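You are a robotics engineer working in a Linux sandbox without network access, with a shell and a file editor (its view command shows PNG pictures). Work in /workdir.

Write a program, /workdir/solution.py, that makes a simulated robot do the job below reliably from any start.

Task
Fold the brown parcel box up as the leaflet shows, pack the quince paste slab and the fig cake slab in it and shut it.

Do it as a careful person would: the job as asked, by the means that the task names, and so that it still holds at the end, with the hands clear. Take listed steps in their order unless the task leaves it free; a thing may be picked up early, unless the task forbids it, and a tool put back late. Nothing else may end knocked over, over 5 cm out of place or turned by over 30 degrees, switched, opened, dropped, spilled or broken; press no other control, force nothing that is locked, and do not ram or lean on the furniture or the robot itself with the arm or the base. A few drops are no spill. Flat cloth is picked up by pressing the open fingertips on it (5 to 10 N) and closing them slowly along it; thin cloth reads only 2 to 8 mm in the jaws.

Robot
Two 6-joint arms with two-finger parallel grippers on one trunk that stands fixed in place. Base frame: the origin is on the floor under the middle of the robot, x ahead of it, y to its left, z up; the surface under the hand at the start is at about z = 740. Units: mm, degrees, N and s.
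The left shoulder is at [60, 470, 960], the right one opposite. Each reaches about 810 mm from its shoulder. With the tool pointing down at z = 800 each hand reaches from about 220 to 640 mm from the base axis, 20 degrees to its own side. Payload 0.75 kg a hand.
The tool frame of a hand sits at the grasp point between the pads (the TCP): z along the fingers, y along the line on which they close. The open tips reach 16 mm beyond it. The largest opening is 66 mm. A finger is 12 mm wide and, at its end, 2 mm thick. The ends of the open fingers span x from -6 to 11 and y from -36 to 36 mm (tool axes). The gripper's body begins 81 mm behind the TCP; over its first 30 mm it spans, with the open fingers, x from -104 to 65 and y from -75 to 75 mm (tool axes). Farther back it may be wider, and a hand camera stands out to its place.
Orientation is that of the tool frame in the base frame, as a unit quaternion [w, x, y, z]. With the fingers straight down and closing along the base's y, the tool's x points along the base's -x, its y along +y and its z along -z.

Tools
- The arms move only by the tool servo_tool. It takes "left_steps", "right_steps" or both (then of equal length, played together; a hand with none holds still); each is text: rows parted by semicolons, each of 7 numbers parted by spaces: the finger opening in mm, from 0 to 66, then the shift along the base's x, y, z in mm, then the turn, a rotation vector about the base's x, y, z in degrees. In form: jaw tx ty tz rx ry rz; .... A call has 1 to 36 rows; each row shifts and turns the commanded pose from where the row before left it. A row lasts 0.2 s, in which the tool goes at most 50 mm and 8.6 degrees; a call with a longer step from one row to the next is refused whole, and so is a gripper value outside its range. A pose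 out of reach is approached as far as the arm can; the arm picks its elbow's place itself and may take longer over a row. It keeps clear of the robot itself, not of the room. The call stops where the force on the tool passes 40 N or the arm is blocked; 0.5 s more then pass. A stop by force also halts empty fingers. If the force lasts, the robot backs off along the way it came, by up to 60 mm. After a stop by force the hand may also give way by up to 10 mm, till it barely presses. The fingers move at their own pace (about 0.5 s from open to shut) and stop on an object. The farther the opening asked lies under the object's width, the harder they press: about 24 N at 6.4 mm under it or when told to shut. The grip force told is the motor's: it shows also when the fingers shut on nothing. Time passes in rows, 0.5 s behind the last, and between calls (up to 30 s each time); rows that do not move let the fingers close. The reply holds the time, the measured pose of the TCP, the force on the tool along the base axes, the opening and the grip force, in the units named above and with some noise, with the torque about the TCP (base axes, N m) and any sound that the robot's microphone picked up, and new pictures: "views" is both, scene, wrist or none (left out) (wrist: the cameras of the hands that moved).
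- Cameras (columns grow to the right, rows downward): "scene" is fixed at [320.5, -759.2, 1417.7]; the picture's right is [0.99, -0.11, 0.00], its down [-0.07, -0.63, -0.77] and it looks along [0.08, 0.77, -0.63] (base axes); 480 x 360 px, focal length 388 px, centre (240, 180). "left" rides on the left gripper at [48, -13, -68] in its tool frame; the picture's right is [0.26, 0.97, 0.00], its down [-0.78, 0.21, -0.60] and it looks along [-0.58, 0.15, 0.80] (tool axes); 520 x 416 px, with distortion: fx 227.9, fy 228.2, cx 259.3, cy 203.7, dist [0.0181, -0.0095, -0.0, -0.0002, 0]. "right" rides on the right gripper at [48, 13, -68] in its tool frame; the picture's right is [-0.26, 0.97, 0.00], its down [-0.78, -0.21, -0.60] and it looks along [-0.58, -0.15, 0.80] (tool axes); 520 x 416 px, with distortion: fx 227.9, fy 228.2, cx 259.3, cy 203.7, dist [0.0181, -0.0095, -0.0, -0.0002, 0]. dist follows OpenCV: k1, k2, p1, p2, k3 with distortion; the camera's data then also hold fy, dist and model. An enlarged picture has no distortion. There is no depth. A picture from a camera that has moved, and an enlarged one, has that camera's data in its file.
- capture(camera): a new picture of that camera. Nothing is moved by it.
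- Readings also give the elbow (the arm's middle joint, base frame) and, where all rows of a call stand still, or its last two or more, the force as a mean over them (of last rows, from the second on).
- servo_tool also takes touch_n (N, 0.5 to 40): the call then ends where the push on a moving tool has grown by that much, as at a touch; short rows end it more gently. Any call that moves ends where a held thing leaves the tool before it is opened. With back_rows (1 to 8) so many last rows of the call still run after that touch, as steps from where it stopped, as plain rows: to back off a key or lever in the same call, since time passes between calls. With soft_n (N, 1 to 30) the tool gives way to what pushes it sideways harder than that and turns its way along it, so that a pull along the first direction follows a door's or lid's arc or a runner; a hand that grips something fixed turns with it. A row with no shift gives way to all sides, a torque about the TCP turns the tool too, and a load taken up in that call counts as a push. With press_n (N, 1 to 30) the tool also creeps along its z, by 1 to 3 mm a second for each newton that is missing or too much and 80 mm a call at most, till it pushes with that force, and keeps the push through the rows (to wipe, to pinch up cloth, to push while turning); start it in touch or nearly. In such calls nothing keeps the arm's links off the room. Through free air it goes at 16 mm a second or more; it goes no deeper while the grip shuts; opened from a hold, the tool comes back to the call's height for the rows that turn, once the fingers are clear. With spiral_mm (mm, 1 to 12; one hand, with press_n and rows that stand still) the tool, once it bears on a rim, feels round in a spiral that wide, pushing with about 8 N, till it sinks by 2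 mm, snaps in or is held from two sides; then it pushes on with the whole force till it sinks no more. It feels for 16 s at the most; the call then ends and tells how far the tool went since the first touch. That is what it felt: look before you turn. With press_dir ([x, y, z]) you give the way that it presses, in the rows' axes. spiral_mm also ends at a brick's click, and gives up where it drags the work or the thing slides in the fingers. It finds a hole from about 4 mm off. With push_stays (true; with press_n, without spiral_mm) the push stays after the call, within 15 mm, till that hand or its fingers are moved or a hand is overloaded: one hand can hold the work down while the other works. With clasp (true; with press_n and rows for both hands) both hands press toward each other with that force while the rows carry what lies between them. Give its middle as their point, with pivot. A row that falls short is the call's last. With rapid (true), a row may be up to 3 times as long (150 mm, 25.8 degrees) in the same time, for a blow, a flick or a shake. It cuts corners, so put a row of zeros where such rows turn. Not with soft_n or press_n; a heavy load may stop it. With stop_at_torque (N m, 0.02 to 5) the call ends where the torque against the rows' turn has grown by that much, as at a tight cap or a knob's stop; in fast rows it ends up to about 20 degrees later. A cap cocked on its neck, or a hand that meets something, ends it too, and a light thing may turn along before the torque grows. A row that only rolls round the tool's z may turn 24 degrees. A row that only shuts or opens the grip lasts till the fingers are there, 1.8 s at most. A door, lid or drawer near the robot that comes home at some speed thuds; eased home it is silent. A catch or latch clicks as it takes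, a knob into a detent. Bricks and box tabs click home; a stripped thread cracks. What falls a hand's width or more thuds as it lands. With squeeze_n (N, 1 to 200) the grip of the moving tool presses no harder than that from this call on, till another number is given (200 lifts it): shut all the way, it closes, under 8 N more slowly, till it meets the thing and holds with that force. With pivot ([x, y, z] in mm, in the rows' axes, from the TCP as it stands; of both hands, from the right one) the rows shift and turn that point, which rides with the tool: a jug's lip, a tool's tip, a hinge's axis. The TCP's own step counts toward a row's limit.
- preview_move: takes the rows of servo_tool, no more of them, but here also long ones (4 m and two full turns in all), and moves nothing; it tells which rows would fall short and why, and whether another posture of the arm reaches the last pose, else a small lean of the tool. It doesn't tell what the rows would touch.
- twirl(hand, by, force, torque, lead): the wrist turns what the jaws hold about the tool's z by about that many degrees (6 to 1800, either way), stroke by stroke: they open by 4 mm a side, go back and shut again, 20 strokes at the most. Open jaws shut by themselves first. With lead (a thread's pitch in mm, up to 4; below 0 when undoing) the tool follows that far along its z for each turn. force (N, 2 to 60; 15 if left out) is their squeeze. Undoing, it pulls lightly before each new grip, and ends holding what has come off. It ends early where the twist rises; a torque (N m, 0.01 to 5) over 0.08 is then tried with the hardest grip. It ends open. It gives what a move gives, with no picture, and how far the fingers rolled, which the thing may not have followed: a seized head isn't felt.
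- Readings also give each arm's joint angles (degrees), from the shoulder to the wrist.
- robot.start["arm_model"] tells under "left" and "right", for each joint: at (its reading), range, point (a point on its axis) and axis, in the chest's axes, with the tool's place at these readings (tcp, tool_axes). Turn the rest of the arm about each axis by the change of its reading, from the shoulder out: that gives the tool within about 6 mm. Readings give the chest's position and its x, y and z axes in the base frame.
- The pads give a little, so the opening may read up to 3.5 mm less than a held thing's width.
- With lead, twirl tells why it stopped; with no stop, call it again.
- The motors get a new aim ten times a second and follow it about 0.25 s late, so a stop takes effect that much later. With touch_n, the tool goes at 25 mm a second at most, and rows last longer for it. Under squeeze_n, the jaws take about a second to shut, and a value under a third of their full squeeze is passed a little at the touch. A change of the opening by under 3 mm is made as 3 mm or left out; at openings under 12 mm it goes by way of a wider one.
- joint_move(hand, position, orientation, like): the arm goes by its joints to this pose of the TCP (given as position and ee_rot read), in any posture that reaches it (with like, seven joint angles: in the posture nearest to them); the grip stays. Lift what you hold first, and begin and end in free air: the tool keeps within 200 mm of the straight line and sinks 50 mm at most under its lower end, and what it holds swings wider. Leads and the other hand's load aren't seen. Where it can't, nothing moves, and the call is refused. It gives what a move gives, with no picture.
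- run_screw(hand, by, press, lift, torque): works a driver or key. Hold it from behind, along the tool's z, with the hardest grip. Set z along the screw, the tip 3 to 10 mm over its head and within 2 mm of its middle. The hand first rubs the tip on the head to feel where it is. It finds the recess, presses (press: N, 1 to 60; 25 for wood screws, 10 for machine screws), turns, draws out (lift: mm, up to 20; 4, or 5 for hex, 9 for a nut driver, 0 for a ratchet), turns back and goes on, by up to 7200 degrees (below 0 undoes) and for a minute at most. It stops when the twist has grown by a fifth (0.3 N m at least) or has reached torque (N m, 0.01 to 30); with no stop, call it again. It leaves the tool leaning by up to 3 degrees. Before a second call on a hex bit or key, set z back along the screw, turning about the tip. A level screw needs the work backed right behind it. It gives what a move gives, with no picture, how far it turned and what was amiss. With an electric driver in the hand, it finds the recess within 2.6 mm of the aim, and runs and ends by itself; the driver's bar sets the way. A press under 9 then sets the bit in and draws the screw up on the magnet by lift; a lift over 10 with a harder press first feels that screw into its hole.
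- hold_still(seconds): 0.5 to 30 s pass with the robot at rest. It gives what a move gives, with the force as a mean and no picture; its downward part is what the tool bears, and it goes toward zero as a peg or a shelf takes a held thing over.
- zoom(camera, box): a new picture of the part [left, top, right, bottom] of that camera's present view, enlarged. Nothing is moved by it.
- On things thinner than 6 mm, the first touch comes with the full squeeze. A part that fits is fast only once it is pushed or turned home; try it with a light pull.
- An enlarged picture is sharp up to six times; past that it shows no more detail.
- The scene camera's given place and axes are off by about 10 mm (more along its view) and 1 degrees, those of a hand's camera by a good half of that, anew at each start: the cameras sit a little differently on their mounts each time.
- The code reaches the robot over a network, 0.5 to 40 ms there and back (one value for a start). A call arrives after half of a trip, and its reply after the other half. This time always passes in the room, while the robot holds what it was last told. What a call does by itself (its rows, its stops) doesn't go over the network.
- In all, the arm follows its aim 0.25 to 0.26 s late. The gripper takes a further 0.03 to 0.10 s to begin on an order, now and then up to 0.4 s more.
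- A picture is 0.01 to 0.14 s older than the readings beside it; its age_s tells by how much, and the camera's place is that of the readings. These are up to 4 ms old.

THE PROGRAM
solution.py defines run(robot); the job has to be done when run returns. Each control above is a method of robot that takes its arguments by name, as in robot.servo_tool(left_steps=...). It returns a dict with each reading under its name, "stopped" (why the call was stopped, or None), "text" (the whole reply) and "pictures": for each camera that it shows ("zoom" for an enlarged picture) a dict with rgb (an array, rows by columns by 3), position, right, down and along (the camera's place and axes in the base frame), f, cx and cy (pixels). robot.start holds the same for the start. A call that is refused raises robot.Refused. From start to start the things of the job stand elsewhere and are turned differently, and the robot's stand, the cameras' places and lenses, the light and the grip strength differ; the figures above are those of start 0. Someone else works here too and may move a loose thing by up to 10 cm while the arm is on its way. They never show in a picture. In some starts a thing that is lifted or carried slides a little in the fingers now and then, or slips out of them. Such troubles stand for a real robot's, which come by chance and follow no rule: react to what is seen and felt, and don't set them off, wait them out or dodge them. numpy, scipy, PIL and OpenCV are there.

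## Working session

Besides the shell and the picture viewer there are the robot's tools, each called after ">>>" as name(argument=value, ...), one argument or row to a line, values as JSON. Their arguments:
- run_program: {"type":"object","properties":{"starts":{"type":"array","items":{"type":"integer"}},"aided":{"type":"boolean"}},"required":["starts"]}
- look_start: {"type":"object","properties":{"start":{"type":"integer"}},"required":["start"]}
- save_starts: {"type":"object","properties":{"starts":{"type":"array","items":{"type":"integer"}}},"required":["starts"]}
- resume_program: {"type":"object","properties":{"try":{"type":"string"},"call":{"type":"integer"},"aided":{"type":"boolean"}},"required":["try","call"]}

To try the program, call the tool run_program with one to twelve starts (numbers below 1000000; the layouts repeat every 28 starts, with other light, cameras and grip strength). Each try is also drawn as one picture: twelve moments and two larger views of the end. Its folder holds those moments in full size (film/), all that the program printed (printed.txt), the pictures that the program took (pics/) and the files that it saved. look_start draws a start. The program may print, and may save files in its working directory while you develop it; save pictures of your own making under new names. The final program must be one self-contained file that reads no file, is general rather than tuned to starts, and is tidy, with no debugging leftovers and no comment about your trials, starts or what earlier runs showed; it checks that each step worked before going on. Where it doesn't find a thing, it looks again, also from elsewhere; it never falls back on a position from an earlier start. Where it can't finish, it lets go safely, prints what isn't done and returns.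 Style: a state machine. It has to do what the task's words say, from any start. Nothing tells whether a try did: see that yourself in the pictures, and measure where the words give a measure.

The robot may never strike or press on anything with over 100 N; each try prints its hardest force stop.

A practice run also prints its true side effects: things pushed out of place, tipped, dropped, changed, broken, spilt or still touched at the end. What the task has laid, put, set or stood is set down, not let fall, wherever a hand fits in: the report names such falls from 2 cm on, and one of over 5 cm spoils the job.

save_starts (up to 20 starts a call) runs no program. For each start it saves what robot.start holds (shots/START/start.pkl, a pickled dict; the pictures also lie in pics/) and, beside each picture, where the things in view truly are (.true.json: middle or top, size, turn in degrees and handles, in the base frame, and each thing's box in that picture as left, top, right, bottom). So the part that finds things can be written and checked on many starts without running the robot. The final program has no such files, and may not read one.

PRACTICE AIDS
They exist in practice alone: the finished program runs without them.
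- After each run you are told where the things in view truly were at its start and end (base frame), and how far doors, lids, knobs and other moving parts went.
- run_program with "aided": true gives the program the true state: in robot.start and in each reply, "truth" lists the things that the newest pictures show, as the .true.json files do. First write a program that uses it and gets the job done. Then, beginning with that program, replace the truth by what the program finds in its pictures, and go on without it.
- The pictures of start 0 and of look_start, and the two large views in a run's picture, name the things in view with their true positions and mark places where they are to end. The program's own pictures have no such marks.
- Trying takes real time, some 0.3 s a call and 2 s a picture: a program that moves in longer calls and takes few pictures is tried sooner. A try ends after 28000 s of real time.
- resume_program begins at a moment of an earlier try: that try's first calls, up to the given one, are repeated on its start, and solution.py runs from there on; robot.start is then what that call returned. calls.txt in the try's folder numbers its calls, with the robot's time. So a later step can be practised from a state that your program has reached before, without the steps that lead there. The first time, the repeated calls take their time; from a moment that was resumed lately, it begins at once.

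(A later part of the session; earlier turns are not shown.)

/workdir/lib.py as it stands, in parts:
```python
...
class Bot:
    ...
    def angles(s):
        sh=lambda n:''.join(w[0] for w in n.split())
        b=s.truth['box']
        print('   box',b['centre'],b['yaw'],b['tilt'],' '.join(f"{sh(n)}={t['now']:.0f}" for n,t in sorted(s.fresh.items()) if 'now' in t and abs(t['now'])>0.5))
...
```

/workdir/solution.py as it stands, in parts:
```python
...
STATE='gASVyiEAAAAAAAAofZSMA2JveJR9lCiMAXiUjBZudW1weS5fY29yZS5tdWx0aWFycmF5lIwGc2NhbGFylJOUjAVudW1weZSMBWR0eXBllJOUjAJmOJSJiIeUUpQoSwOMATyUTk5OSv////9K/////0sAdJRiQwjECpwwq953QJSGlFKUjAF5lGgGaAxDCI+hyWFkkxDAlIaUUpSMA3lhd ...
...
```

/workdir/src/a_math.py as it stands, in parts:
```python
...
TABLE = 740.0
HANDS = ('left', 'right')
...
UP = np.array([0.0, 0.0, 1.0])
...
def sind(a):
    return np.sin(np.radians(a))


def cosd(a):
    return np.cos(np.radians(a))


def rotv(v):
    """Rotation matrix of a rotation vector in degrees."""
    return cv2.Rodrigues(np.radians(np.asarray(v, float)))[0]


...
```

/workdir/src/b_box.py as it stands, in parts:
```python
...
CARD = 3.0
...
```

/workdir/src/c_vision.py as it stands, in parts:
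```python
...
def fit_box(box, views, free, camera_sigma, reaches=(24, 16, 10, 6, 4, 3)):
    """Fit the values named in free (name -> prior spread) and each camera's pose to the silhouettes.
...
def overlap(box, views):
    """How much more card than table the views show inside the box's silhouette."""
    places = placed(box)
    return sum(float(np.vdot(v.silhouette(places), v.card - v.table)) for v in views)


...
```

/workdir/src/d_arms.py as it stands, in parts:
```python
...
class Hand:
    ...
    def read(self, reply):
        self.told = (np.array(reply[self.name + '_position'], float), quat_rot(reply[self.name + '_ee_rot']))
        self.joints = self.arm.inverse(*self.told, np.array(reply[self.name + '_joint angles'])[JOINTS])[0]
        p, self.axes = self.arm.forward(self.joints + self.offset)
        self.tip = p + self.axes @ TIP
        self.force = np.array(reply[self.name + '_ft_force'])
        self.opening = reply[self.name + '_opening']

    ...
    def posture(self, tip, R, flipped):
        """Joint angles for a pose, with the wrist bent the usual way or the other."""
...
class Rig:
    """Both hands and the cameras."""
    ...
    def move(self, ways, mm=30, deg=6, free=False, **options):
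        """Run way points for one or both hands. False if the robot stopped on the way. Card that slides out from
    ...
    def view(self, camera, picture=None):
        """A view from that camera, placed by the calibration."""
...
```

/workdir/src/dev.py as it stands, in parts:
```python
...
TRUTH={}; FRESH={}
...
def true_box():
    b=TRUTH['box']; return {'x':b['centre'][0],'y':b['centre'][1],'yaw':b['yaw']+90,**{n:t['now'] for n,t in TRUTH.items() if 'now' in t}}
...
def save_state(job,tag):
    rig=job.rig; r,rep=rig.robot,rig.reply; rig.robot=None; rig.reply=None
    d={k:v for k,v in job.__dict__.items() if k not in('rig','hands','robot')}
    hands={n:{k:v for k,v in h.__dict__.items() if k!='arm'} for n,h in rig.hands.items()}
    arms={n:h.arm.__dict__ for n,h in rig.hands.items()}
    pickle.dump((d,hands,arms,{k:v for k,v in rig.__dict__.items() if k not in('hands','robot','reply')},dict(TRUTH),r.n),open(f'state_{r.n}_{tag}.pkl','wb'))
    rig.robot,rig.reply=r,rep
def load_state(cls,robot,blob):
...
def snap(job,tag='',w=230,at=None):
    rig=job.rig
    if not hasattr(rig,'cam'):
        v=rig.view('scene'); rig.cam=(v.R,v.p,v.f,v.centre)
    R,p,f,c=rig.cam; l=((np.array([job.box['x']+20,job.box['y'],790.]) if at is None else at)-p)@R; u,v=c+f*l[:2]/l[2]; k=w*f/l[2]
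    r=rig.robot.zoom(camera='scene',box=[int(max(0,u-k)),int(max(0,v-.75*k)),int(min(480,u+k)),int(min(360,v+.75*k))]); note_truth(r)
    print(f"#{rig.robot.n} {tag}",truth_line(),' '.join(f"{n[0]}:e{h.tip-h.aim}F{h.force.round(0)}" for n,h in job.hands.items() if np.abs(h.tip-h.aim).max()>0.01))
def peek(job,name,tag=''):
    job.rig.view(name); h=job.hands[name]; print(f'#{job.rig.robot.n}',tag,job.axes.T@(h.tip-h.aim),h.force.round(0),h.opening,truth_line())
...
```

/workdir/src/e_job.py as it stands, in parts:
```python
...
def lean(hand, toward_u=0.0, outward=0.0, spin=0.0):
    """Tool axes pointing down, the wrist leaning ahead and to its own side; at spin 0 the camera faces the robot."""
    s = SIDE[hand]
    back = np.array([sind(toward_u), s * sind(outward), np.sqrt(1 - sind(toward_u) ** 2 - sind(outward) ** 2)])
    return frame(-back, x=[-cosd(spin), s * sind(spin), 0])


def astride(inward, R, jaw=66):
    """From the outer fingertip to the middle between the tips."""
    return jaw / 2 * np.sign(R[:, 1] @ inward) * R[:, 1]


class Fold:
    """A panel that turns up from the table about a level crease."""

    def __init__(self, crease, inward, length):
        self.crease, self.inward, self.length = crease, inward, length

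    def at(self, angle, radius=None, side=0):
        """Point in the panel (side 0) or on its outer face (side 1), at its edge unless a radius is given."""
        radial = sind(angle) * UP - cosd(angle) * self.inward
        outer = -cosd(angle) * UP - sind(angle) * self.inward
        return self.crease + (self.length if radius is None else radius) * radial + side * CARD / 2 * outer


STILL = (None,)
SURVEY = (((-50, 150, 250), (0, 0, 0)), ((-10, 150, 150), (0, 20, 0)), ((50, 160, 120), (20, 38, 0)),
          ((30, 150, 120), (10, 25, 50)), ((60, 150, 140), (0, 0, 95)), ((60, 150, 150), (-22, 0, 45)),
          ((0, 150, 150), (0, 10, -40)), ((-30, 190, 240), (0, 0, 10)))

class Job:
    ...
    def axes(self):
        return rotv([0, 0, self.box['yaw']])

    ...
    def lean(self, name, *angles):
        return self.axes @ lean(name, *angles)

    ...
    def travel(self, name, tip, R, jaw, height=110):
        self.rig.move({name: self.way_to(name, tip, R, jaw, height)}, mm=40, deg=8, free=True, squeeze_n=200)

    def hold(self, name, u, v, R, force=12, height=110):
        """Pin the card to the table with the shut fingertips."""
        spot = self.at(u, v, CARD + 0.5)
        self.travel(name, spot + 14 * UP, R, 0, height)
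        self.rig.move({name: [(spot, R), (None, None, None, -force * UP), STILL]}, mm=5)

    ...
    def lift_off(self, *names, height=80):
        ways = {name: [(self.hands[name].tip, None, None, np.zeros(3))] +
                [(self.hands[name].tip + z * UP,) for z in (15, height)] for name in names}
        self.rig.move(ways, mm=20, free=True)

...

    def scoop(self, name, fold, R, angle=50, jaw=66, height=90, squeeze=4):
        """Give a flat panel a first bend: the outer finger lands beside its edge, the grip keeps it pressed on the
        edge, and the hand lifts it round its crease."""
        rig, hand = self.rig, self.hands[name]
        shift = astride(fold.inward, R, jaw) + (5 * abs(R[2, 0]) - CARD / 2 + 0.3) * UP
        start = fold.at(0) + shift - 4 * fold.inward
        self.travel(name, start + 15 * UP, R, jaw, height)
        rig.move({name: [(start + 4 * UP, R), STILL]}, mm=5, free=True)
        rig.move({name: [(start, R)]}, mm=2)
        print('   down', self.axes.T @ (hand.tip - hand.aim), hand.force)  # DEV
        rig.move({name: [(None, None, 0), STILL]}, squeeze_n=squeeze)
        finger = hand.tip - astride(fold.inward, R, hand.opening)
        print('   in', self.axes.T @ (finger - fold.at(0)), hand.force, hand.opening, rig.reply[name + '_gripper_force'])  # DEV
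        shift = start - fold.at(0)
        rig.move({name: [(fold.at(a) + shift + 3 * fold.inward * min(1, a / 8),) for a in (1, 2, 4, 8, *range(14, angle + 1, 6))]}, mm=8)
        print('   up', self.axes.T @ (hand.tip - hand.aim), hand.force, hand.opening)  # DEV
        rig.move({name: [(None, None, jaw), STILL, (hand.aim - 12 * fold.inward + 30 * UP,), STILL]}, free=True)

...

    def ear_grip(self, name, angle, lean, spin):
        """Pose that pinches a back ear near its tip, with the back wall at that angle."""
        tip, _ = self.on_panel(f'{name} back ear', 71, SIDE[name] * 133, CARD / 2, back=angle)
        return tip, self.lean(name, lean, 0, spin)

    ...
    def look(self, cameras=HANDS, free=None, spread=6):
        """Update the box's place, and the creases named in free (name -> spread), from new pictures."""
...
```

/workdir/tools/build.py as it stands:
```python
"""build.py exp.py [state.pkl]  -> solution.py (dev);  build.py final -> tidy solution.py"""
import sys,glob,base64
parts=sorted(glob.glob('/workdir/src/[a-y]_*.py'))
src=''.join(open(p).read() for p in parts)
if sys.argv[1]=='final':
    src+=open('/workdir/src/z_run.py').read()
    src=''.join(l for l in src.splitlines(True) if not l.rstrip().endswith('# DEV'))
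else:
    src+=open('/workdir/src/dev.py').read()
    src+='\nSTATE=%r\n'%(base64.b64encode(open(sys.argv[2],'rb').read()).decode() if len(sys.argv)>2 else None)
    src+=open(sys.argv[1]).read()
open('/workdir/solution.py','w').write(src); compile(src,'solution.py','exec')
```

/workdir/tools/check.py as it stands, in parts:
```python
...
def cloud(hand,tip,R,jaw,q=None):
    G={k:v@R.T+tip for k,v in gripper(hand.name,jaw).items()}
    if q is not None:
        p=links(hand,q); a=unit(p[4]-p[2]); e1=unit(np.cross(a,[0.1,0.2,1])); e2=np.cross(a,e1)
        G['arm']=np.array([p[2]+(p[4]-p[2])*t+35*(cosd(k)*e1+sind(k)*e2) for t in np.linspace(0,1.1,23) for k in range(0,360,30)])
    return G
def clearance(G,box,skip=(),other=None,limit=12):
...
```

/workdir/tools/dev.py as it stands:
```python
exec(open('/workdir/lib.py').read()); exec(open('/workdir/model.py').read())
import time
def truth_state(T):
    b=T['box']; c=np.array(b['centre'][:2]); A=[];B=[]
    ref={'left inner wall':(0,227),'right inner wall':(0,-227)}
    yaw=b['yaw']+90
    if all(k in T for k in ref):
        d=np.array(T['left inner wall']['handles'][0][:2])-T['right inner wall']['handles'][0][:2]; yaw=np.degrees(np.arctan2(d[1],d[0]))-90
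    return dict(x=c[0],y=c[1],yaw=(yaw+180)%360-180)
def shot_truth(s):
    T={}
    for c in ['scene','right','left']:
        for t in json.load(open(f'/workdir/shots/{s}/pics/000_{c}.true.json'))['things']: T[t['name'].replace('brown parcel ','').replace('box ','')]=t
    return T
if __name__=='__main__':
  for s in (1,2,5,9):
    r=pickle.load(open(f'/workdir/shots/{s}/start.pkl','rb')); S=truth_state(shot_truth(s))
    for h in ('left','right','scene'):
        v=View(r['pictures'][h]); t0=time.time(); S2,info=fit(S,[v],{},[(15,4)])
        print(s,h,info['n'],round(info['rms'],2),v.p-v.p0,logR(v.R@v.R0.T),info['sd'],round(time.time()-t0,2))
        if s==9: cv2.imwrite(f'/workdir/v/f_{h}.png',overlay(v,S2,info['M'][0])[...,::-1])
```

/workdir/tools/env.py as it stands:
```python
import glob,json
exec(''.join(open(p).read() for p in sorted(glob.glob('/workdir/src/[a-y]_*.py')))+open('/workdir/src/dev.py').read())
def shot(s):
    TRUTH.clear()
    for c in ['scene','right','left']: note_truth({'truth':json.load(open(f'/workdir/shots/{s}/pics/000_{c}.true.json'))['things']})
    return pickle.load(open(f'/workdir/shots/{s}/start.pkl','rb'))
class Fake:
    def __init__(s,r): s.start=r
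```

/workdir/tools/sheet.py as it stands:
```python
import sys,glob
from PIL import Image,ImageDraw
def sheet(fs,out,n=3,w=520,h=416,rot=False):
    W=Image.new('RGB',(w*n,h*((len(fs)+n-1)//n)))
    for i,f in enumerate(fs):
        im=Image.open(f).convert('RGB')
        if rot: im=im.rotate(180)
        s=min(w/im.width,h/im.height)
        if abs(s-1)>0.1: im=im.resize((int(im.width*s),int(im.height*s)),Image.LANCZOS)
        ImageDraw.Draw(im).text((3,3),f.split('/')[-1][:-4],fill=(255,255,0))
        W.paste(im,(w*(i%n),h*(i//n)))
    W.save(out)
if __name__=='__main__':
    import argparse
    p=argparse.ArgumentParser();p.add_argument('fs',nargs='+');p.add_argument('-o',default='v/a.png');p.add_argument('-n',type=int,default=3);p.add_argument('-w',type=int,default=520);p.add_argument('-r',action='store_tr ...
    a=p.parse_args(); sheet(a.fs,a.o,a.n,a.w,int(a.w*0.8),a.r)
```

```bash
cd /workdir && python3 - <<'E'
s=open('src/e_job.py').read()
a=s.index('class Fold:'); b=s.index('STILL = (None,)')
s=s[:a]+'''def sprung_back(peak):
    """The angle at which a crease rests after it was bent to the peak."""
    return 0.6 * (peak - 10)


class Fold:
    """A panel that turns up from the table about a level crease, which yields at that moment (N mm)."""

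    def __init__(self, crease, inward, length, moment):
        self.crease, self.inward, self.length, self.moment = crease, inward, length, moment

    def directions(self, angle):
        """Away from the crease, and the way the panel turns."""
        return sind(angle) * UP - cosd(angle) * self.inward, cosd(angle) * UP + sind(angle) * self.inward

    def at(self, angle, radius=None, side=0):
        """Point in the panel (side 0) or on its outer face (side 1), at its edge unless a radius is given."""
        radial, onward = self.directions(angle)
        return self.crease + (self.length if radius is None else radius) * radial - side * CARD / 2 * onward

    def push(self, angle, turning, pressing):
        """Push at the edge; its parts round the crease and toward it are shares of what makes the crease yield."""
        radial, onward = self.directions(angle)
        return self.moment / self.length * (turning * onward - pressing * radial)


'''+s[b:]
s=s.replace("STILL = (None,)\n","STILL = (None,)\nSLACK = np.zeros(3)\nOTHER = {'left': 'right', 'right': 'left'}\n")
a=s.index('    def scoop('); b=s.index('    def ear_grip(')
s=s[:a]+'''    def work(self, name, way, mm=9, deg=6, **options):
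        """Run way points that push on the card. If the other hand pins it, that one meets the level part of the push."""
        path, other = self.hands[name].path(way, mm, deg), self.hands[OTHER[name]]
        ways = {name: path}
        if other.push[2] < -1:
            ways[other.name] = [(None, None, None, np.r_[-0.8 * push[:2], other.push[2]]) for *_, push in path]
        return self.rig.move(ways, mm + 1, deg + 1, **options)

    def scoop(self, name, fold, R, peak=46, height=90):
        """Give a flat panel a first bend: the outer finger lands beside its edge, presses on the edge and lifts it."""
        rig = self.rig
        shift = astride(fold.inward, R, 66) + (5 * abs(R[2, 0]) - CARD / 2 + 0.3) * UP
        start = fold.at(0) + shift - 4 * fold.inward
        self.travel(name, start + 15 * UP, R, 66, height)
        rig.move({name: [(start + 4 * UP, R), STILL]}, mm=5, free=True)
        rig.move({name: [(start, R)]}, mm=2)
        print('   down', self.axes.T @ (self.hands[name].tip - self.hands[name].aim))  # DEV
        way = [(fold.at(a) + shift, R, 66, fold.push(a, min(1, a / 8), 1.7)) for a in (0, 2, 4, 8, *range(16, peak + 1, 6))]
        self.work(name, [(fold.at(0) + shift,)] + way)
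        peek(self, name, 'scooped')  # DEV
        rest = fold.at(sprung_back(peak)) + shift
        self.work(name, [(rest, R, 66, SLACK), (rest - 8 * fold.inward + 10 * UP,)])

    def fold_over(self, name, fold, R, rest, peak, depth=15):
        """Get the outer finger under a bent panel's edge, push the panel round to the peak and ease it back."""
        along, end = R[:, 2], sprung_back(peak)
        flush = np.degrees(np.arctan2(-along[2], along @ fold.inward))
        first = min(depth, (fold.at(rest, side=1)[2] - TABLE - 4) / -along[2] - 5 * abs(R[2, 0]))

        def place(a, load=0.0, gap=0.0, height=0.0):
            deep = np.interp(a, [rest + 15, max(flush, rest + 16)], [first, depth])
            finger = fold.at(a, side=1) + deep * along if a < flush else fold.at(a, fold.length - deep, 1)
            jaw = np.interp(a, [80, 120], [66, 32])
            return finger + astride(fold.inward, R, jaw) - gap * fold.inward + height * UP, R, jaw, fold.push(a, load, load / 2)

        if np.linalg.norm(self.hands[name].aim - place(rest)[0]) > 40:
            self.travel(name, *place(rest, 0, 11, 30)[:3])
        self.rig.move({name: [place(rest, 0, 11, 8), STILL]}, free=True)
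        way = [place(rest, 0, 11), place(rest)]
        way += [place(a, min(1, (a - rest) / (rest / 1.5 + 10))) for a in (*np.arange(rest + 6, peak - 4, 8), peak)]
        self.work(name, way + [STILL], squeeze_n=10)
        peek(self, name, 'peak')  # DEV
        way = [place(a, (a - end) / (peak - end)) for a in np.linspace(peak, end, 7)[1:]]
        self.work(name, way + [place(end, 0, 8, 20), place(end, 0, 14, 50), STILL], mm=15)

'''+s[b:]
open('src/e_job.py','w').write(s)
E
cat > exp.py <<'E'
def run(robot):
    job=load_state(Job,robot,STATE); rig=job.rig; L=job.hands['left']; H=job.hands['right']; n='left'
    job.travel('left',job.at(-70,110,120),job.lean('left',0,10,90),66,130)
    job.hold('right',-25,0,job.lean('right',18,24,-90),16,140)
    job.look(['left'])
    inward=job.axes@[1,0,0]
    fold=Fold(job.at(-56.5,22,1.5),inward,64.9,480); R=job.lean('left',-6,18,90)
    job.scoop(n,fold,R,height=60)
    job.fold_over(n,fold,R,20,80)
    job.look(['left'],{'front':15}); save_state(job,'stage1')
    job.lift_off('right',height=20); job.hold('right',35,-15,job.lean('right',10,15,-90),12,25)
    fold=Fold(job.at(-56.5,35,1.5),inward,64.9,480); R=job.lean('left',-12,22,90)
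    job.fold_over(n,fold,R,job.box['front'],150)
    job.look(['left'],{'front':20},3); snap(job,'folded'); save_state(job,'stage2')
E
python3 tools/build.py exp.py runs/057_start0/state_120_dragged.pkl && sed -i 's/^G\[.Job.\].look=.*/def look(self,cameras=None,free=None,*a,**k):\n    for key in (free or {}): self.box[key]=G.get("GUESS",{}).get(key,self.box.get(key,40))\n    return {}\nG["Job"].look=look/' tools/dry.py && python3 tools/dry.py | grep -v '^ \.'
cat > /tmp/c.py <<'E'
exec(open('/workdir/tools/check.py').read())
job=Job(Fake(shot(0))); job.box={'x':381,'y':-3,'yaw':0,'back':26,'left back ear':85,'right back ear':85}
L,H=job.hands['left'],job.hands['right']; inward=np.array([1.,0,0])
def test(hp,Rh,v,R,angles):
    th=job.at(*hp,3); GH=cloud(H,th,Rh,0,H.posture(th,Rh,False)); print('H',clearance(GH,{**job.box,'front':angles[-1]},skip=('base',)))
    fold=Fold(job.at(-56.5,v,1.5),inward,64.9,480); along=R[:,2]; flush=np.degrees(np.arctan2(-along[2], along @ fold.inward))
    for a in angles:
        finger = fold.at(a, side=1) + 15 * along if a < flush else fold.at(a, fold.length - 15, 1); jaw = np.interp(a, [80, 120], [66, 32])
        t=finger+astride(inward,R,jaw); G=cloud(L,t,R,jaw,L.posture(t,R,False)); print(a,clearance(G,{**job.box,'front':a},skip=('front',),other=GH))
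test((-25,0),job.lean('right',18,24,-90),22,job.lean('left',-6,18,90),(20,40,60,80))
test((35,-15),job.lean('right',10,15,-90),35,job.lean('left',-12,22,90),(40,60,90,120,140,155))
E
python3 /tmp/c.py
```

```text
H f+/table:1 f-/table:1
20 f+/other:3 f-/table:6 block/other:7 f+/base:11
40 f+/other:2
60 f+/other:2
80 f+/other:-11
H f+/table:2 f-/table:2
40 
60 
90 
120 
140 
155 f+/other:12
```

```bash
cd /workdir && sed -i 's/jaw = np.interp(a, \[80, 120\], \[66, 32\])/jaw = np.interp(a, [35, 75], [66, 32])/' src/e_job.py /tmp/c.py && python3 /tmp/c.py && python3 tools/build.py exp.py runs/057_start0/state_120_dragged.pkl && python3 tools/dry.py | grep -v '^ \.'
```

```text
H f+/table:1 f-/table:1
20 f+/other:3 f-/table:6 block/other:7 f+/base:11
40 f+/other:3
60 f+/other:5
80 f+/other:3
H f+/table:2 f-/table:2
40 
60 
90 
120 
140 
155 f+/other:12
```

>>> resume_program(
  try="057_start0",
  call=120,
  aided=true,
)

```text
start 0: the program ran to its end; ended at 246 s after 25 calls; force stops 0; side effects: sweet box is still touched; picture: runs/062_start0/film.png
truly, at the start (base frame, mm): brown parcel box middle [331.0, 38.0, 741.0], turned -89.0 degrees; quince paste slab middle [463.0, 295.0, 750.0], turned -106.0 degrees; brown parcel box inside top [335.0, 38.0, 743.0], turned -89.0 degrees; fig cake slab middle [377.0, -335.0, 750.0], turned -114.0 degrees; brown parcel box left back ear middle [416.0, 160.0, 741.0], turned to 0.0 degrees (shut 90.0, open 0.0); brown parcel box right wall top middle [334.0, -129.0, 741.0], turned to 0.0 degrees (shut 90.0, open 0.0); brown parcel box right inner wall middle [335.0, -164.0, 741.0], turned to 0.0 degrees (shut 90.0, open 0.0); brown parcel box left wall top middle [327.0, 205.0, 741.0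], turned to 0.0 degrees (shut 90.0, open 0.0); brown parcel box left inner wall middle [326.0, 240.0, 741.0], turned to 0.0 degrees (shut 90.0, open 0.0); brown parcel box right outer wall middle [334.0, -93.0, 741.0], turned to -0.0 degrees (shut 90.0, open 0.0); brown parcel box left outer wall middle [328.0, 169.0, 741.0], turned to -0.0 degrees (shut 90.0, open 0.0); brown parcel box right front ear middle [246.0, -84.0, 741.0], turned to -0.0 degrees (shut 90.0, open 0.0); brown parcel box left lid wing middle [505.0, 153.0, 741.0], turned to 0.0 degrees (shut 90.0, open 0.0); brown parcel box right back ear middle [421.0, -80.0, 741.0], turned to 0.0 degrees (shut 90.0, open 0.0); brown parcel box left front ear middle [241.0, 156.0, 741.0], turned to -0.0 degrees (shut 90.0, open 0.0); brown parcel box back wall middle [420.0, 40.0, 741.0], turned to -0.0 degrees (shut 90.0, open 0.0)
truly, at the end (base frame, mm): brown parcel box middle [390.0, -5.0, 741.0], turned -91.0 degrees; quince paste slab middle [463.0, 295.0, 750.0], turned -106.0 degrees; brown parcel box inside top [394.0, -5.0, 743.0], turned -91.0 degrees; fig cake slab middle [377.0, -335.0, 750.0], turned -114.0 degrees; brown parcel box back wall middle [476.0, -7.0, 756.0], turned to 25.7 degrees (shut 90.0, open 0.0); brown parcel box right back ear middle [462.0, -104.0, 778.0], turned to 83.9 degrees (shut 90.0, open 0.0); brown parcel box front wall middle [324.0, -3.0, 772.0], turned to 72.6 degrees (shut 90.0, open 0.0); brown parcel box right outer wall middle [387.0, -136.0, 742.0], turned to 0.1 degrees (shut 90.0, open 0.0); brown parcel box left front ear middle [327.0, 117.0, 771.0], turned to -0.8 degrees (shut 90.0, open 0.0); brown parcel box left back ear middle [466.0, 91.0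, 778.0], turned to 85.2 degrees (shut 90.0, open 0.0); brown parcel box right front ear middle [321.0, -123.0, 771.0], turned to -0.8 degrees (shut 90.0, open 0.0); brown parcel box lid middle [555.0, -8.0, 793.0], turned to -0.4 degrees (shut 90.0, open 0.0); brown parcel box right wall top middle [387.0, -171.0, 742.0], turned to 0.0 degrees (shut 90.0, open 0.0); brown parcel box left outer wall middle [393.0, 126.0, 742.0], turned to 0.1 degrees (shut 90.0, open 0.0); brown parcel box right lid wing middle [553.0, -119.0, 793.0], turned to 0.0 degrees (shut 90.0, open 0.0); brown parcel box right inner wall middle [386.0, -207.0, 742.0], turned to 0.0 degrees (shut 90.0, open 0.0)
truly, parts that move: brown parcel box left back ear turns from 90 (shut) to 0 (open) degrees: 0 at the start, 0 to 85.3 on the way, 85.2 at the end; brown parcel box right wall top turns from 90 (shut) to 0 (open) degrees: 0 at the start, 0 to 0 on the way, 0 at the end; brown parcel box right inner wall turns from 90 (shut) to 0 (open) degrees: 0 at the start, 0 to 0 on the way, 0 at the end; brown parcel box left wall top turns from 90 (shut) to 0 (open) degrees: 0 at the start, 0 to 9.5 on the way, 9.5 at the end; brown parcel box left inner wall turns from 90 (shut) to 0 (open) degrees: 0 at the start, 0 to 80.9 on the way, 80.9 at the end; brown parcel box right outer wall turns from 90 (shut) to 0 (open) degrees: -0 at the start, -0 to 0.1 on the way, 0.1 at the end; brown parcel box left outer wall turns from 90 (shut) to 0 (open) degrees: -0 at the start, -0 to 0.1 on the way, 0.1 at the end; brown parcel box right front ear turns from 90 (shut) to 0 (open) degrees: -0 at the start, -8.8 to -0 on the way, -0.8 at the end
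   look 140 x=382.4~1.2 y=-3.6~0.9 yaw=0.7~0.3 T[380,-3,741 y1 t0] back=26 lbe=85 li=81 lt=10 rbe=84
   down [0.3 0.6 0.7]
#129 scooped [6.5 1.3 6.4] [-15.   6.   8.] 65.9 T[380,-3,741 y1 t0] back=26 front=54 lbe=85 li=81 lt=10 rbe=84
#133 peak [ 7.8  3.1 -3.6] [-6.  2.  3.] 34.2 T[380,-3,741 y1 t0] back=26 front=86 lbe=85 li=81 lt=10 rbe=84
   look 94 x=383.1~1.2 y=-5.1~1.4 yaw=0.7~0.3 front=40.2~1.0 T[380,-3,741 y1 t0] back=26 front=41 lbe=85 li=81 lt=10 rbe=84
#142 peak [-0.6 -0.7  1.9] [-8.  9. 16.] 31.8 T[390,-5,741 y-1 t0] back=26 front=142 lbe=85 lfe=-9 li=81 lt=10 rbe=84 rfe=-9
   look 122 x=386.1~1.0 y=-5.7~2.4 yaw=-1.4~0.3 front=78.1~0.3 T[390,-5,741 y-1 t0] back=26 front=73 lbe=85 li=81 rbe=84
#145 folded T[390,-5,741 y-1 t0] back=26 front=73 lbe=85 li=81 rbe=84 l:e[ 1.4 -2.  -2.3]F[ 2. -1. -4.] r:e[-1.2 -2.4  0.2]F[-7. -8.  5.]
```

```bash
cd /workdir && ls runs/062_start0 runs/062_start0/pics && python3 tools/sheet.py runs/062_start0/o144_left.jpg runs/062_start0/pics/*142*left.png runs/062_start0/pics/*145*.png runs/062_start0/o135_left.jpg -n 2 -w 700
```

```text
runs/062_start0:
calls.txt
film
film.png
o124_left.jpg
o135_left.jpg
o144_left.jpg
pics
printed.txt
solution.py
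state_135_stage1.pkl
state_145_stage2.pkl

runs/062_start0/pics:
150_right.json
150_right.png
154_left.json
154_left.png
160_left.json
160_left.png
165_left.json
165_left.png
167_left.json
167_left.png
175_left.json
175_left.png
177_left.json
177_left.png
178_zoom.json
178_zoom.pngTraceback (most recent call last):
  File "/workdir/tools/sheet.py", line 16, in <module>
    a=p.parse_args(); sheet(a.fs,a.o,a.n,a.w,int(a.w*0.8),a.r)
                      ~~~~~^^^^^^^^^^^^^^^^^^^^^^^^^^^^^^^^^^^
  File "/workdir/tools/sheet.py", line 6, in sheet
    im=Image.open(f).convert('RGB')
       ~~~~~~~~~~^^^
    fp = builtins.open(filename, "rb")
FileNotFoundError: [Errno 2] No such file or directory: 'runs/062_start0/pics/*142*left.png'
```

View /workdir/v/a.png

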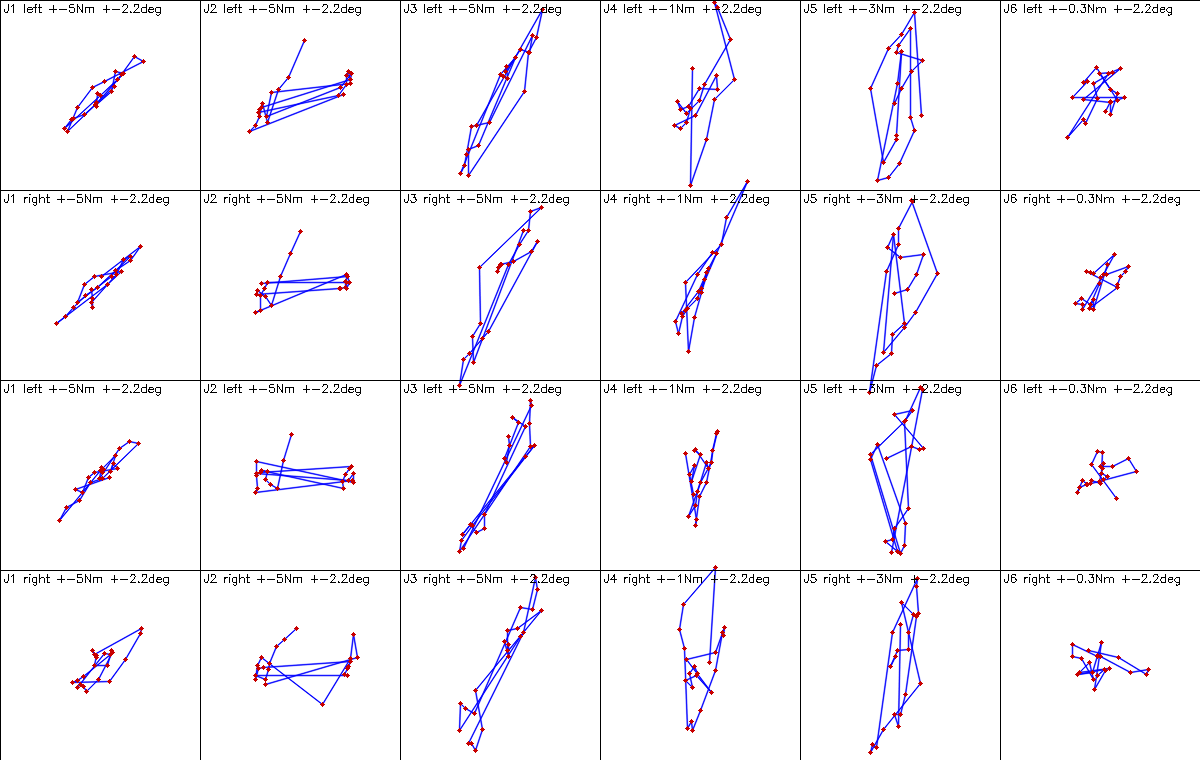

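```bash
cd /workdir && python3 tools/sheet.py runs/062_start0/o144_left.jpg runs/062_start0/pics/175_left.png runs/062_start0/pics/178_zoom.png runs/062_start0/o135_left.jpg -n 2 -w 640
```

```text
(no output)
```

View /workdir/v/a.png

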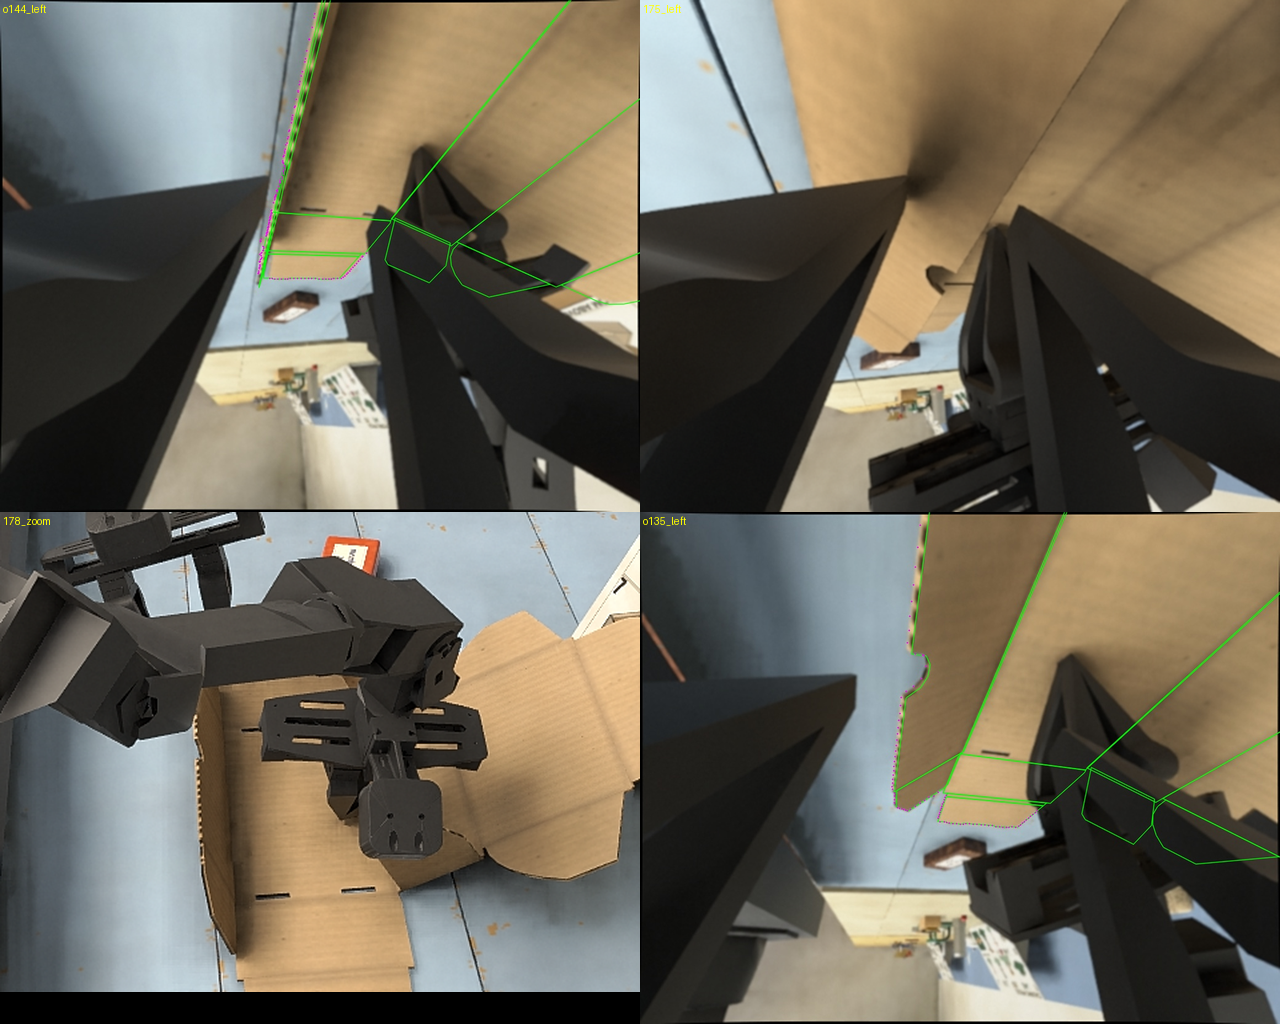

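```bash
cd /workdir
cat > /tmp/c.py <<'E'
exec(open('/workdir/tools/check.py').read())
import time
for s in range(28):
    st=shot(s); b=true_box()
    R=rotv([0,0,b['yaw']]); 
    out=f"{s:2d} box {b['x']:.0f},{b['y']:.0f},{b['yaw']:.0f} "
    for n,t in TRUTH.items():
        if 'slab' in n or 'leaflet' in n: out+=f" | {n[:5]} {t['centre'][0]:.0f},{t['centre'][1]:.0f},{t['yaw']:.0f}"
    print(out)
print([n for n in TRUTH]); print({k:v for k,v in TRUTH['box'].items()})
st=shot(0); rig=Rig(Fake(st)); views=[rig.view(c,st['pictures'][c]) for c in (*HANDS,'scene')]; b=true_box()
t=time.time(); [overlap(b,views) for _ in range(10)]; print('overlap',(time.time()-t)/10)
t=time.time(); fit_box(b,views,{'x':5,'y':5,'yaw':3,'front':3},(1,1)); print('fit',time.time()-t)
print(json.load(open('runs/062_start0/pics/178_zoom.json')))
E
python3 /tmp/c.py
```

```text
 0 box 331,38,1  | quinc 463,295,-106 | fig c 377,-335,-114
 1 box 334,-54,3  | quinc 351,340,29 | fig c 490,-339,-94
 2 box 335,85,10  | quinc 418,397,-151 | fig c 507,-219,-39
 3 box 338,-7,34  | quinc 312,343,80 | fig c 529,-360,-68
 4 box 288,38,16  | quinc 460,358,-72 | fig c 436,-198,-145
 5 box 361,-56,10  | quinc 363,244,140 | fig c 427,-387,132
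 6 box 361,84,27  | quinc 330,416,62 | fig c 541,-249,-46
 7 box 337,-35,1  | quinc 382,311,140 | fig c 461,-475,-163
 8 box 342,-113,-20  | quinc 324,272,-46 | fig c 534,-354,-57
 9 box 317,-82,31  | quinc 500,290,91 | fig c 474,-324,59
10 box 305,-57,-24  | quinc 380,377,-146 | fig c 490,-332,-150
11 box 333,-14,28  | quinc 578,254,175 | fig c 482,-347,-5
12 box 345,-56,3  | quinc 302,257,-84 | fig c 535,-302,-32
13 box 275,-82,-19  | quinc 425,229,79 | fig c 348,-394,-91
14 box 333,41,-36  | quinc 299,424,17 | fig c 493,-353,-94
15 box 339,7,-11  | quinc 324,304,50 | fig c 468,-222,16
16 box 330,-39,6  | quinc 471,234,-178 | fig c 477,-388,106
17 box 328,-99,-2  | quinc 508,125,95 | fig c 335,-465,47
18 box 334,-70,27  | quinc 349,229,-75 | fig c 430,-378,-148
19 box 333,-16,-22  | quinc 436,269,130 | fig c 301,-351,148
20 box 338,68,-12  | quinc 504,344,91 | fig c 535,-172,-44
21 box 345,-21,-2  | quinc 481,213,102 | fig c 481,-336,73
22 box 347,38,18  | quinc 588,320,74 | fig c 371,-408,-11
23 box 309,26,23  | quinc 472,377,162 | fig c 312,-262,79
24 box 321,7,-12  | quinc 347,306,-134 | fig c 452,-274,-135
25 box 336,-10,-30  | quinc 440,335,20 | fig c 566,-344,138
26 box 320,-4,-28  | quinc 451,351,135 | fig c 587,-351,-100
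27 box 293,-139,-9  | quinc 508,264,53 | fig c 395,-464,92
['box', 'quince paste slab', 'inside', 'fig cake slab', 'right wing', 'right back ear', 'right top', 'right outer', 'left top', 'right inner', 'left inner', 'left outer', 'lid', 'left front ear', 'back', 'left back ear']
{'name': 'brown parcel box', 'centre': [293.0, -139.0, 741.0], 'size': [196.0, 113.0, 3.0], 'yaw': -99.0, 'tilt': 0, 'foot_top_z': [740.0, 743.0], 'box': [6, -14, 196, 94]}
overlap 0.0032245397567749025
fit 0.07996988296508789
{'position': [320.5, -759.2, 1417.7], 'right': [0.9944, -0.1058, 0.0], 'down': [-0.0671, -0.6307, -0.7731], 'along': [0.0818, 0.7688, -0.6343], 'f': 1040.3, 'cx': 236.0, 'cy': 188.0, 'age_s': 0.106}
```

```bash
cd /workdir && for r in 056 055 046; do echo "== $r"; awk '/^def run\(robot\)/{f=1} f' runs/${r}_start0/solution.py | cut -c1-260; cut -c1-200 runs/${r}_start0/printed.txt; done
```

```text
== 056
def run(robot):
    job=load_state(Job,robot,STATE); rig=job.rig; n='right'; h=job.hands[n]; L=job.hands['left']
    def p(tag): rig.view(n); rig.view('scene'); print(tag,rig.robot.n,job.axes.T@(h.tip-job.at(0,0,0)),h.force,L.force,*[TRUTH[k]['now'] for k in('back','right outer','right top','right inner')])
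    R=job.lean(n,-5,0,-90)
    rig.move({n:[(job.at(-32,-88,82),R,0),STILL,STILL]},free=True); p('over')
    L.sync(); a=L.aim
    for d in (1,2.5):
        rig.move({'left':[(a+d*UP+[0.5*d,0,0],),STILL,STILL]}); p(f'ease{d}')
    for z in (68,62,56):
        if not rig.move({n:[(job.at(-32,-88,z),),STILL]},mm=2): break
        p(f'z{z}')
    rig.move({n:[(job.at(-32,-88,85),),STILL]},free=True); p('off')
    rig.move({'left':[(None,None,30),STILL,STILL]}); p('let go')
    job.lift_off('left',height=120); p('away')
    snap(job); save_state(job,'free')
over 206 [-32.7 -89.5  84.2] [-1.2 -0.7  2.1] [0.1 0.2 0.8] 91.3 89.8 70.9 108.1
ease1 209 [-32.6 -91.1  83.2] [-1.4 -0.8  1. ] [ 0.6 -0.6  0.4] 91.0 89.8 72.7 106.4
ease2.5 212 [-32.6 -91.1  83.2] [-0.9 -0.9  1.9] [-1.6  1.3  0.2] 90.7 89.8 73.7 105.4
z68 215 [-31.9 -89.8  69.2] [-1.2 -2.   3.2] [-1.9 -0.1  0.3] 90.6 89.8 75.2 104.0
NOTE  ['heard=click, click', 'SOUND heard: click, click']
z62 218 [-31.  -87.9  68.3] [-2.2 -1.9 11.5] [-0.7  0.6 -0.2] 90.6 90.4 81.0 98.5
z56 221 [-29.9 -86.6  67.5] [-3.6 -2.4 16. ] [1.2 0.1 0.4] 90.6 90.5 87.9 92.3
off 224 [-31.3 -87.7  83.1] [ 0.7  2.8 -2.6] [ 0.   0.7 -0.2] 90.6 89.6 87.1 92.2
let go 227 [-31.2 -87.6  83.3] [ 1.   3.3 -2.7] [-1.3  0.1 -3.1] 90.5 89.6 87.1 92.2
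away 230 [-31.2 -87.6  83.3] [ 1.7  2.5 -3.8] [ 0.1  1.  -3.3] 90.5 89.6 87.1 92.2
#231  T[362,4,741 y-1 t0] back=90 lbe=86 li=81 lt=9 ri=92 ro=90 rt=87 r:e[0.1 0.1 0.2]F[ 2.  2. -4.]
== 055
def run(robot):
    job=load_state(Job,robot,STATE); rig=job.rig; n='right'; h=job.hands[n]
    def p(tag): rig.view(n); print(tag,rig.robot.n,job.axes.T@(h.tip-job.at(0,0,0)),h.force,h.opening,*[TRUTH[k]['now'] for k in('right outer','right top','right inner')])
    job.roll_side(n); p('rolled')
    a=h.aim
    for sq in (12,6,4.5,3.5):
        rig.move({n:[(None,None,0)]*4},squeeze_n=sq); p(f'sq{sq}')
    for d in (5,10,15):
        rig.move({n:[(a-d*UP,),STILL]},mm=2); p(f'down{d}')
#150 upright [-0.1 -0.2  0.3] [-3. -4.  2.] 63.8 T[360,0,742 y0 t0] back=92 lbe=90 li=81 lt=9 rbe=89 ri=11 ro=72 rt=33 rw=-3
#152 broken [ 1.2 -1.2  0.6] [-3. -6.  6.] 64.0 T[360,0,741 y0 t0] back=92 lbe=90 li=81 lt=9 rbe=89 ri=19 ro=81 rt=76 rw=-2
#154 half [ 2.3 -1.7  0. ] [-3. -6.  4.] 44.2 T[360,0,741 y0 t0] back=91 lbe=90 li=81 lt=9 rbe=90 ri=41 ro=90 rt=98
#156 down [ 1.2 -2.1  0.6] [ -3. -10.   6.] 28.3 T[360,1,741 y0 t0] back=91 lbe=90 li=81 lt=9 rbe=90 ri=62 ro=90 rt=98
#158 pinch [ 0.3 -1.5  1.2] [1. 4. 3.] 8.3 T[360,1,741 y0 t0] back=91 lbe=90 li=81 lt=9 rbe=90 ri=111 ro=90 rt=69
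rolled 159 [-17.7 -96.2  16.2] [1.2 3.7 3.2] 8.3 90.0 69.3 110.8
sq12 161 [-17.7 -96.2  16.2] [3.7 7.2 2.2] 8.5 90.0 69.3 110.7
sq6 163 [-17.7 -96.2  16.2] [4.1 6.9 0.5] 8.8 90.0 69.3 110.7
sq4.5 165 [-17.7 -96.2  16.2] [3.6 7.3 1.8] 9.0 90.0 69.3 110.7
sq3.5 167 [-17.7 -96.3  16.2] [4.7 7.5 2. ] 9.0 90.0 69.3 110.7
down5 169 [-17.8 -96.2  11.6] [-2.1  0.5  6.2] 9.2 90.0 69.6 110.5
down10 171 [-17.9 -96.4   6.8] [-0.7  0.6  6.3] 9.5 90.0 69.7 110.3
down15 173 [-17.9 -96.5   2.1] [-2.9  0.3  8. ] 9.5 90.0 69.7 110.3
== 046
def run(robot):
    job=load_state(Job,robot,STATE); rig=job.rig; job.box['right outer']=0
    for _ in range(3):
        job.scoop('right',Fold(job.at(-8,-168,1.5),job.axes@[0,1,0],63.8),job.lean('right',0,8,0))
        job.box['right inner']=20; job.look(['right'],{'right inner':10})
        if job.box['right inner']>10: break
    save_state(job,'scooped')
    r,a=job.side_edge('right'); print(r,a)
    job.fold_over('right',Fold(job.at(-8,-98.2,1.5),job.axes@[0,1,0],r),job.lean('right',0,25,0),a,90+a,45+a)
    job.box['right outer']=42; job.look(['right'],{'right outer':8,'right inner':6}); snap(job,'lifted'); save_state(job,'lifted')
    if job.box['right outer']<20: return
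    job.roll_side('right'); snap(job,'rolled'); save_state(job,'rolled')
    rig.move({'right':[(None,None,40),STILL,STILL]}); peek(job,'right','open')
   down [ 0.8  0.7 -0.2] [-2.9 -3.   3.7]
   in [ 1.2 -0.5 -2. ] [-5.1 -8.1  4.9] 50.8 2.9
   up [-0.2 -0.2 -2.6] [ 0.3 -0.7 -3.4] 31.2
   look 63 x=362.1~1.7 y=-0.8~1.1 yaw=-0.8~0.4 ri=24.2~1.3 T[360,1,741 y0 t0] back=92 lbe=90 li=81 lt=9 rbe=84 ri=5 rt=18
130.65146067633884 11.158275490793924
#144 peak [ 2.5 -1.6 -2. ] [-3. -7.  2.] 48.4 T[361,0,741 y0 t0] back=92 lbe=90 li=81 lt=9 lid=-2 rbe=84 ri=14 rt=41 rw=-3
   look 82 x=362.6~1.4 y=1.8~1.1 yaw=-0.1~0.3 ro=34.2~0.9 ri=25.0~1.5 T[360,0,741 y0 t0] back=92 lbe=90 li=81 lt=9 ri=6 rt=20
#147 lifted T[360,0,741 y0 t0] back=92 lbe=90 li=81 lt=9 ri=6 rt=20 l:e[1.7 3.3 4.5]F[ 1.  0. 16.]
#150 upright [-0.6 -0.9 -0.8] [-4. -7.  2.] 57.5 T[360,0,742 y0 t0] back=92 lbe=90 li=81 lt=9 rbe=89 ri=12 ro=79 rt=36 rw=-4
#152 broken [-0.4 -1.8 -0.8] [-5. -9.  4.] 57.3 T[360,0,742 y0 t0] back=92 lbe=90 li=81 lt=9 rbe=89 ri=20 ro=83 rt=48 rw=-5
NOTE stopped in row 6 (right hand): the force on the tool passed its limit at 46 N (the readings are from after the stop); the commanded pose is now the measured one ['stopped in row 6 (right hand): t
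#154 level [0. 0. 0.] [ -7. -13.  25.] 57.8 T[363,5,741 y0 t0] back=91 lbe=92 li=81 lt=9 rbe=116 ri=17 ro=91 rt=45 rw=-2
NOTE stopped in row 9 (right hand): the force on the tool passed its limit at 40 N (the readings are from after the stop); the commanded pose is now the measured one ['stopped in row 9 (right hand): t
#156 half [0. 0. 0.] [2. 1. 3.] 54.7 T[369,9,742 y1 t0] back=91 lbe=92 li=81 lt=9 rbe=109 ri=17 ro=91 rt=50
NOTE stopped in row 13 (right hand): the force on the tool passed its limit at 40 N (the readings are from after the stop); the commanded pose is now the measured one ['stopped in row 13 (right hand):
#158 down [0. 0. 0.] [2. 3. 7.] 22.7 T[367,14,742 y-1 t0] back=90 lbe=94 li=81 lt=9 rbe=98 ri=7 ro=91 rt=91
#160 pinch [ 2.8 19.1 31.2] [-5.  3. 25.] 0.0 T[366,11,742 y-1 t0] back=90 lbe=92 li=81 lt=9 rbe=89 ri=57 ro=89 rt=99
#161 rolled T[366,11,742 y-1 t0] back=90 lbe=92 li=81 lt=9 rbe=89 ri=57 ro=89 rt=99 l:e[-0.9 -1.7  0.3]F[-0. -2.  0.] r:e[ 2.8 19.1 31.2]F[-5.  3. 25.]
#163 open [ 3.4 21.6 32.8] [-2. 11. 26.] 36.3 T[364,-5,742 y2 t0] back=90 lbe=83 li=81 lt=9 rbe=89 ri=57 ro=89 rt=99
```

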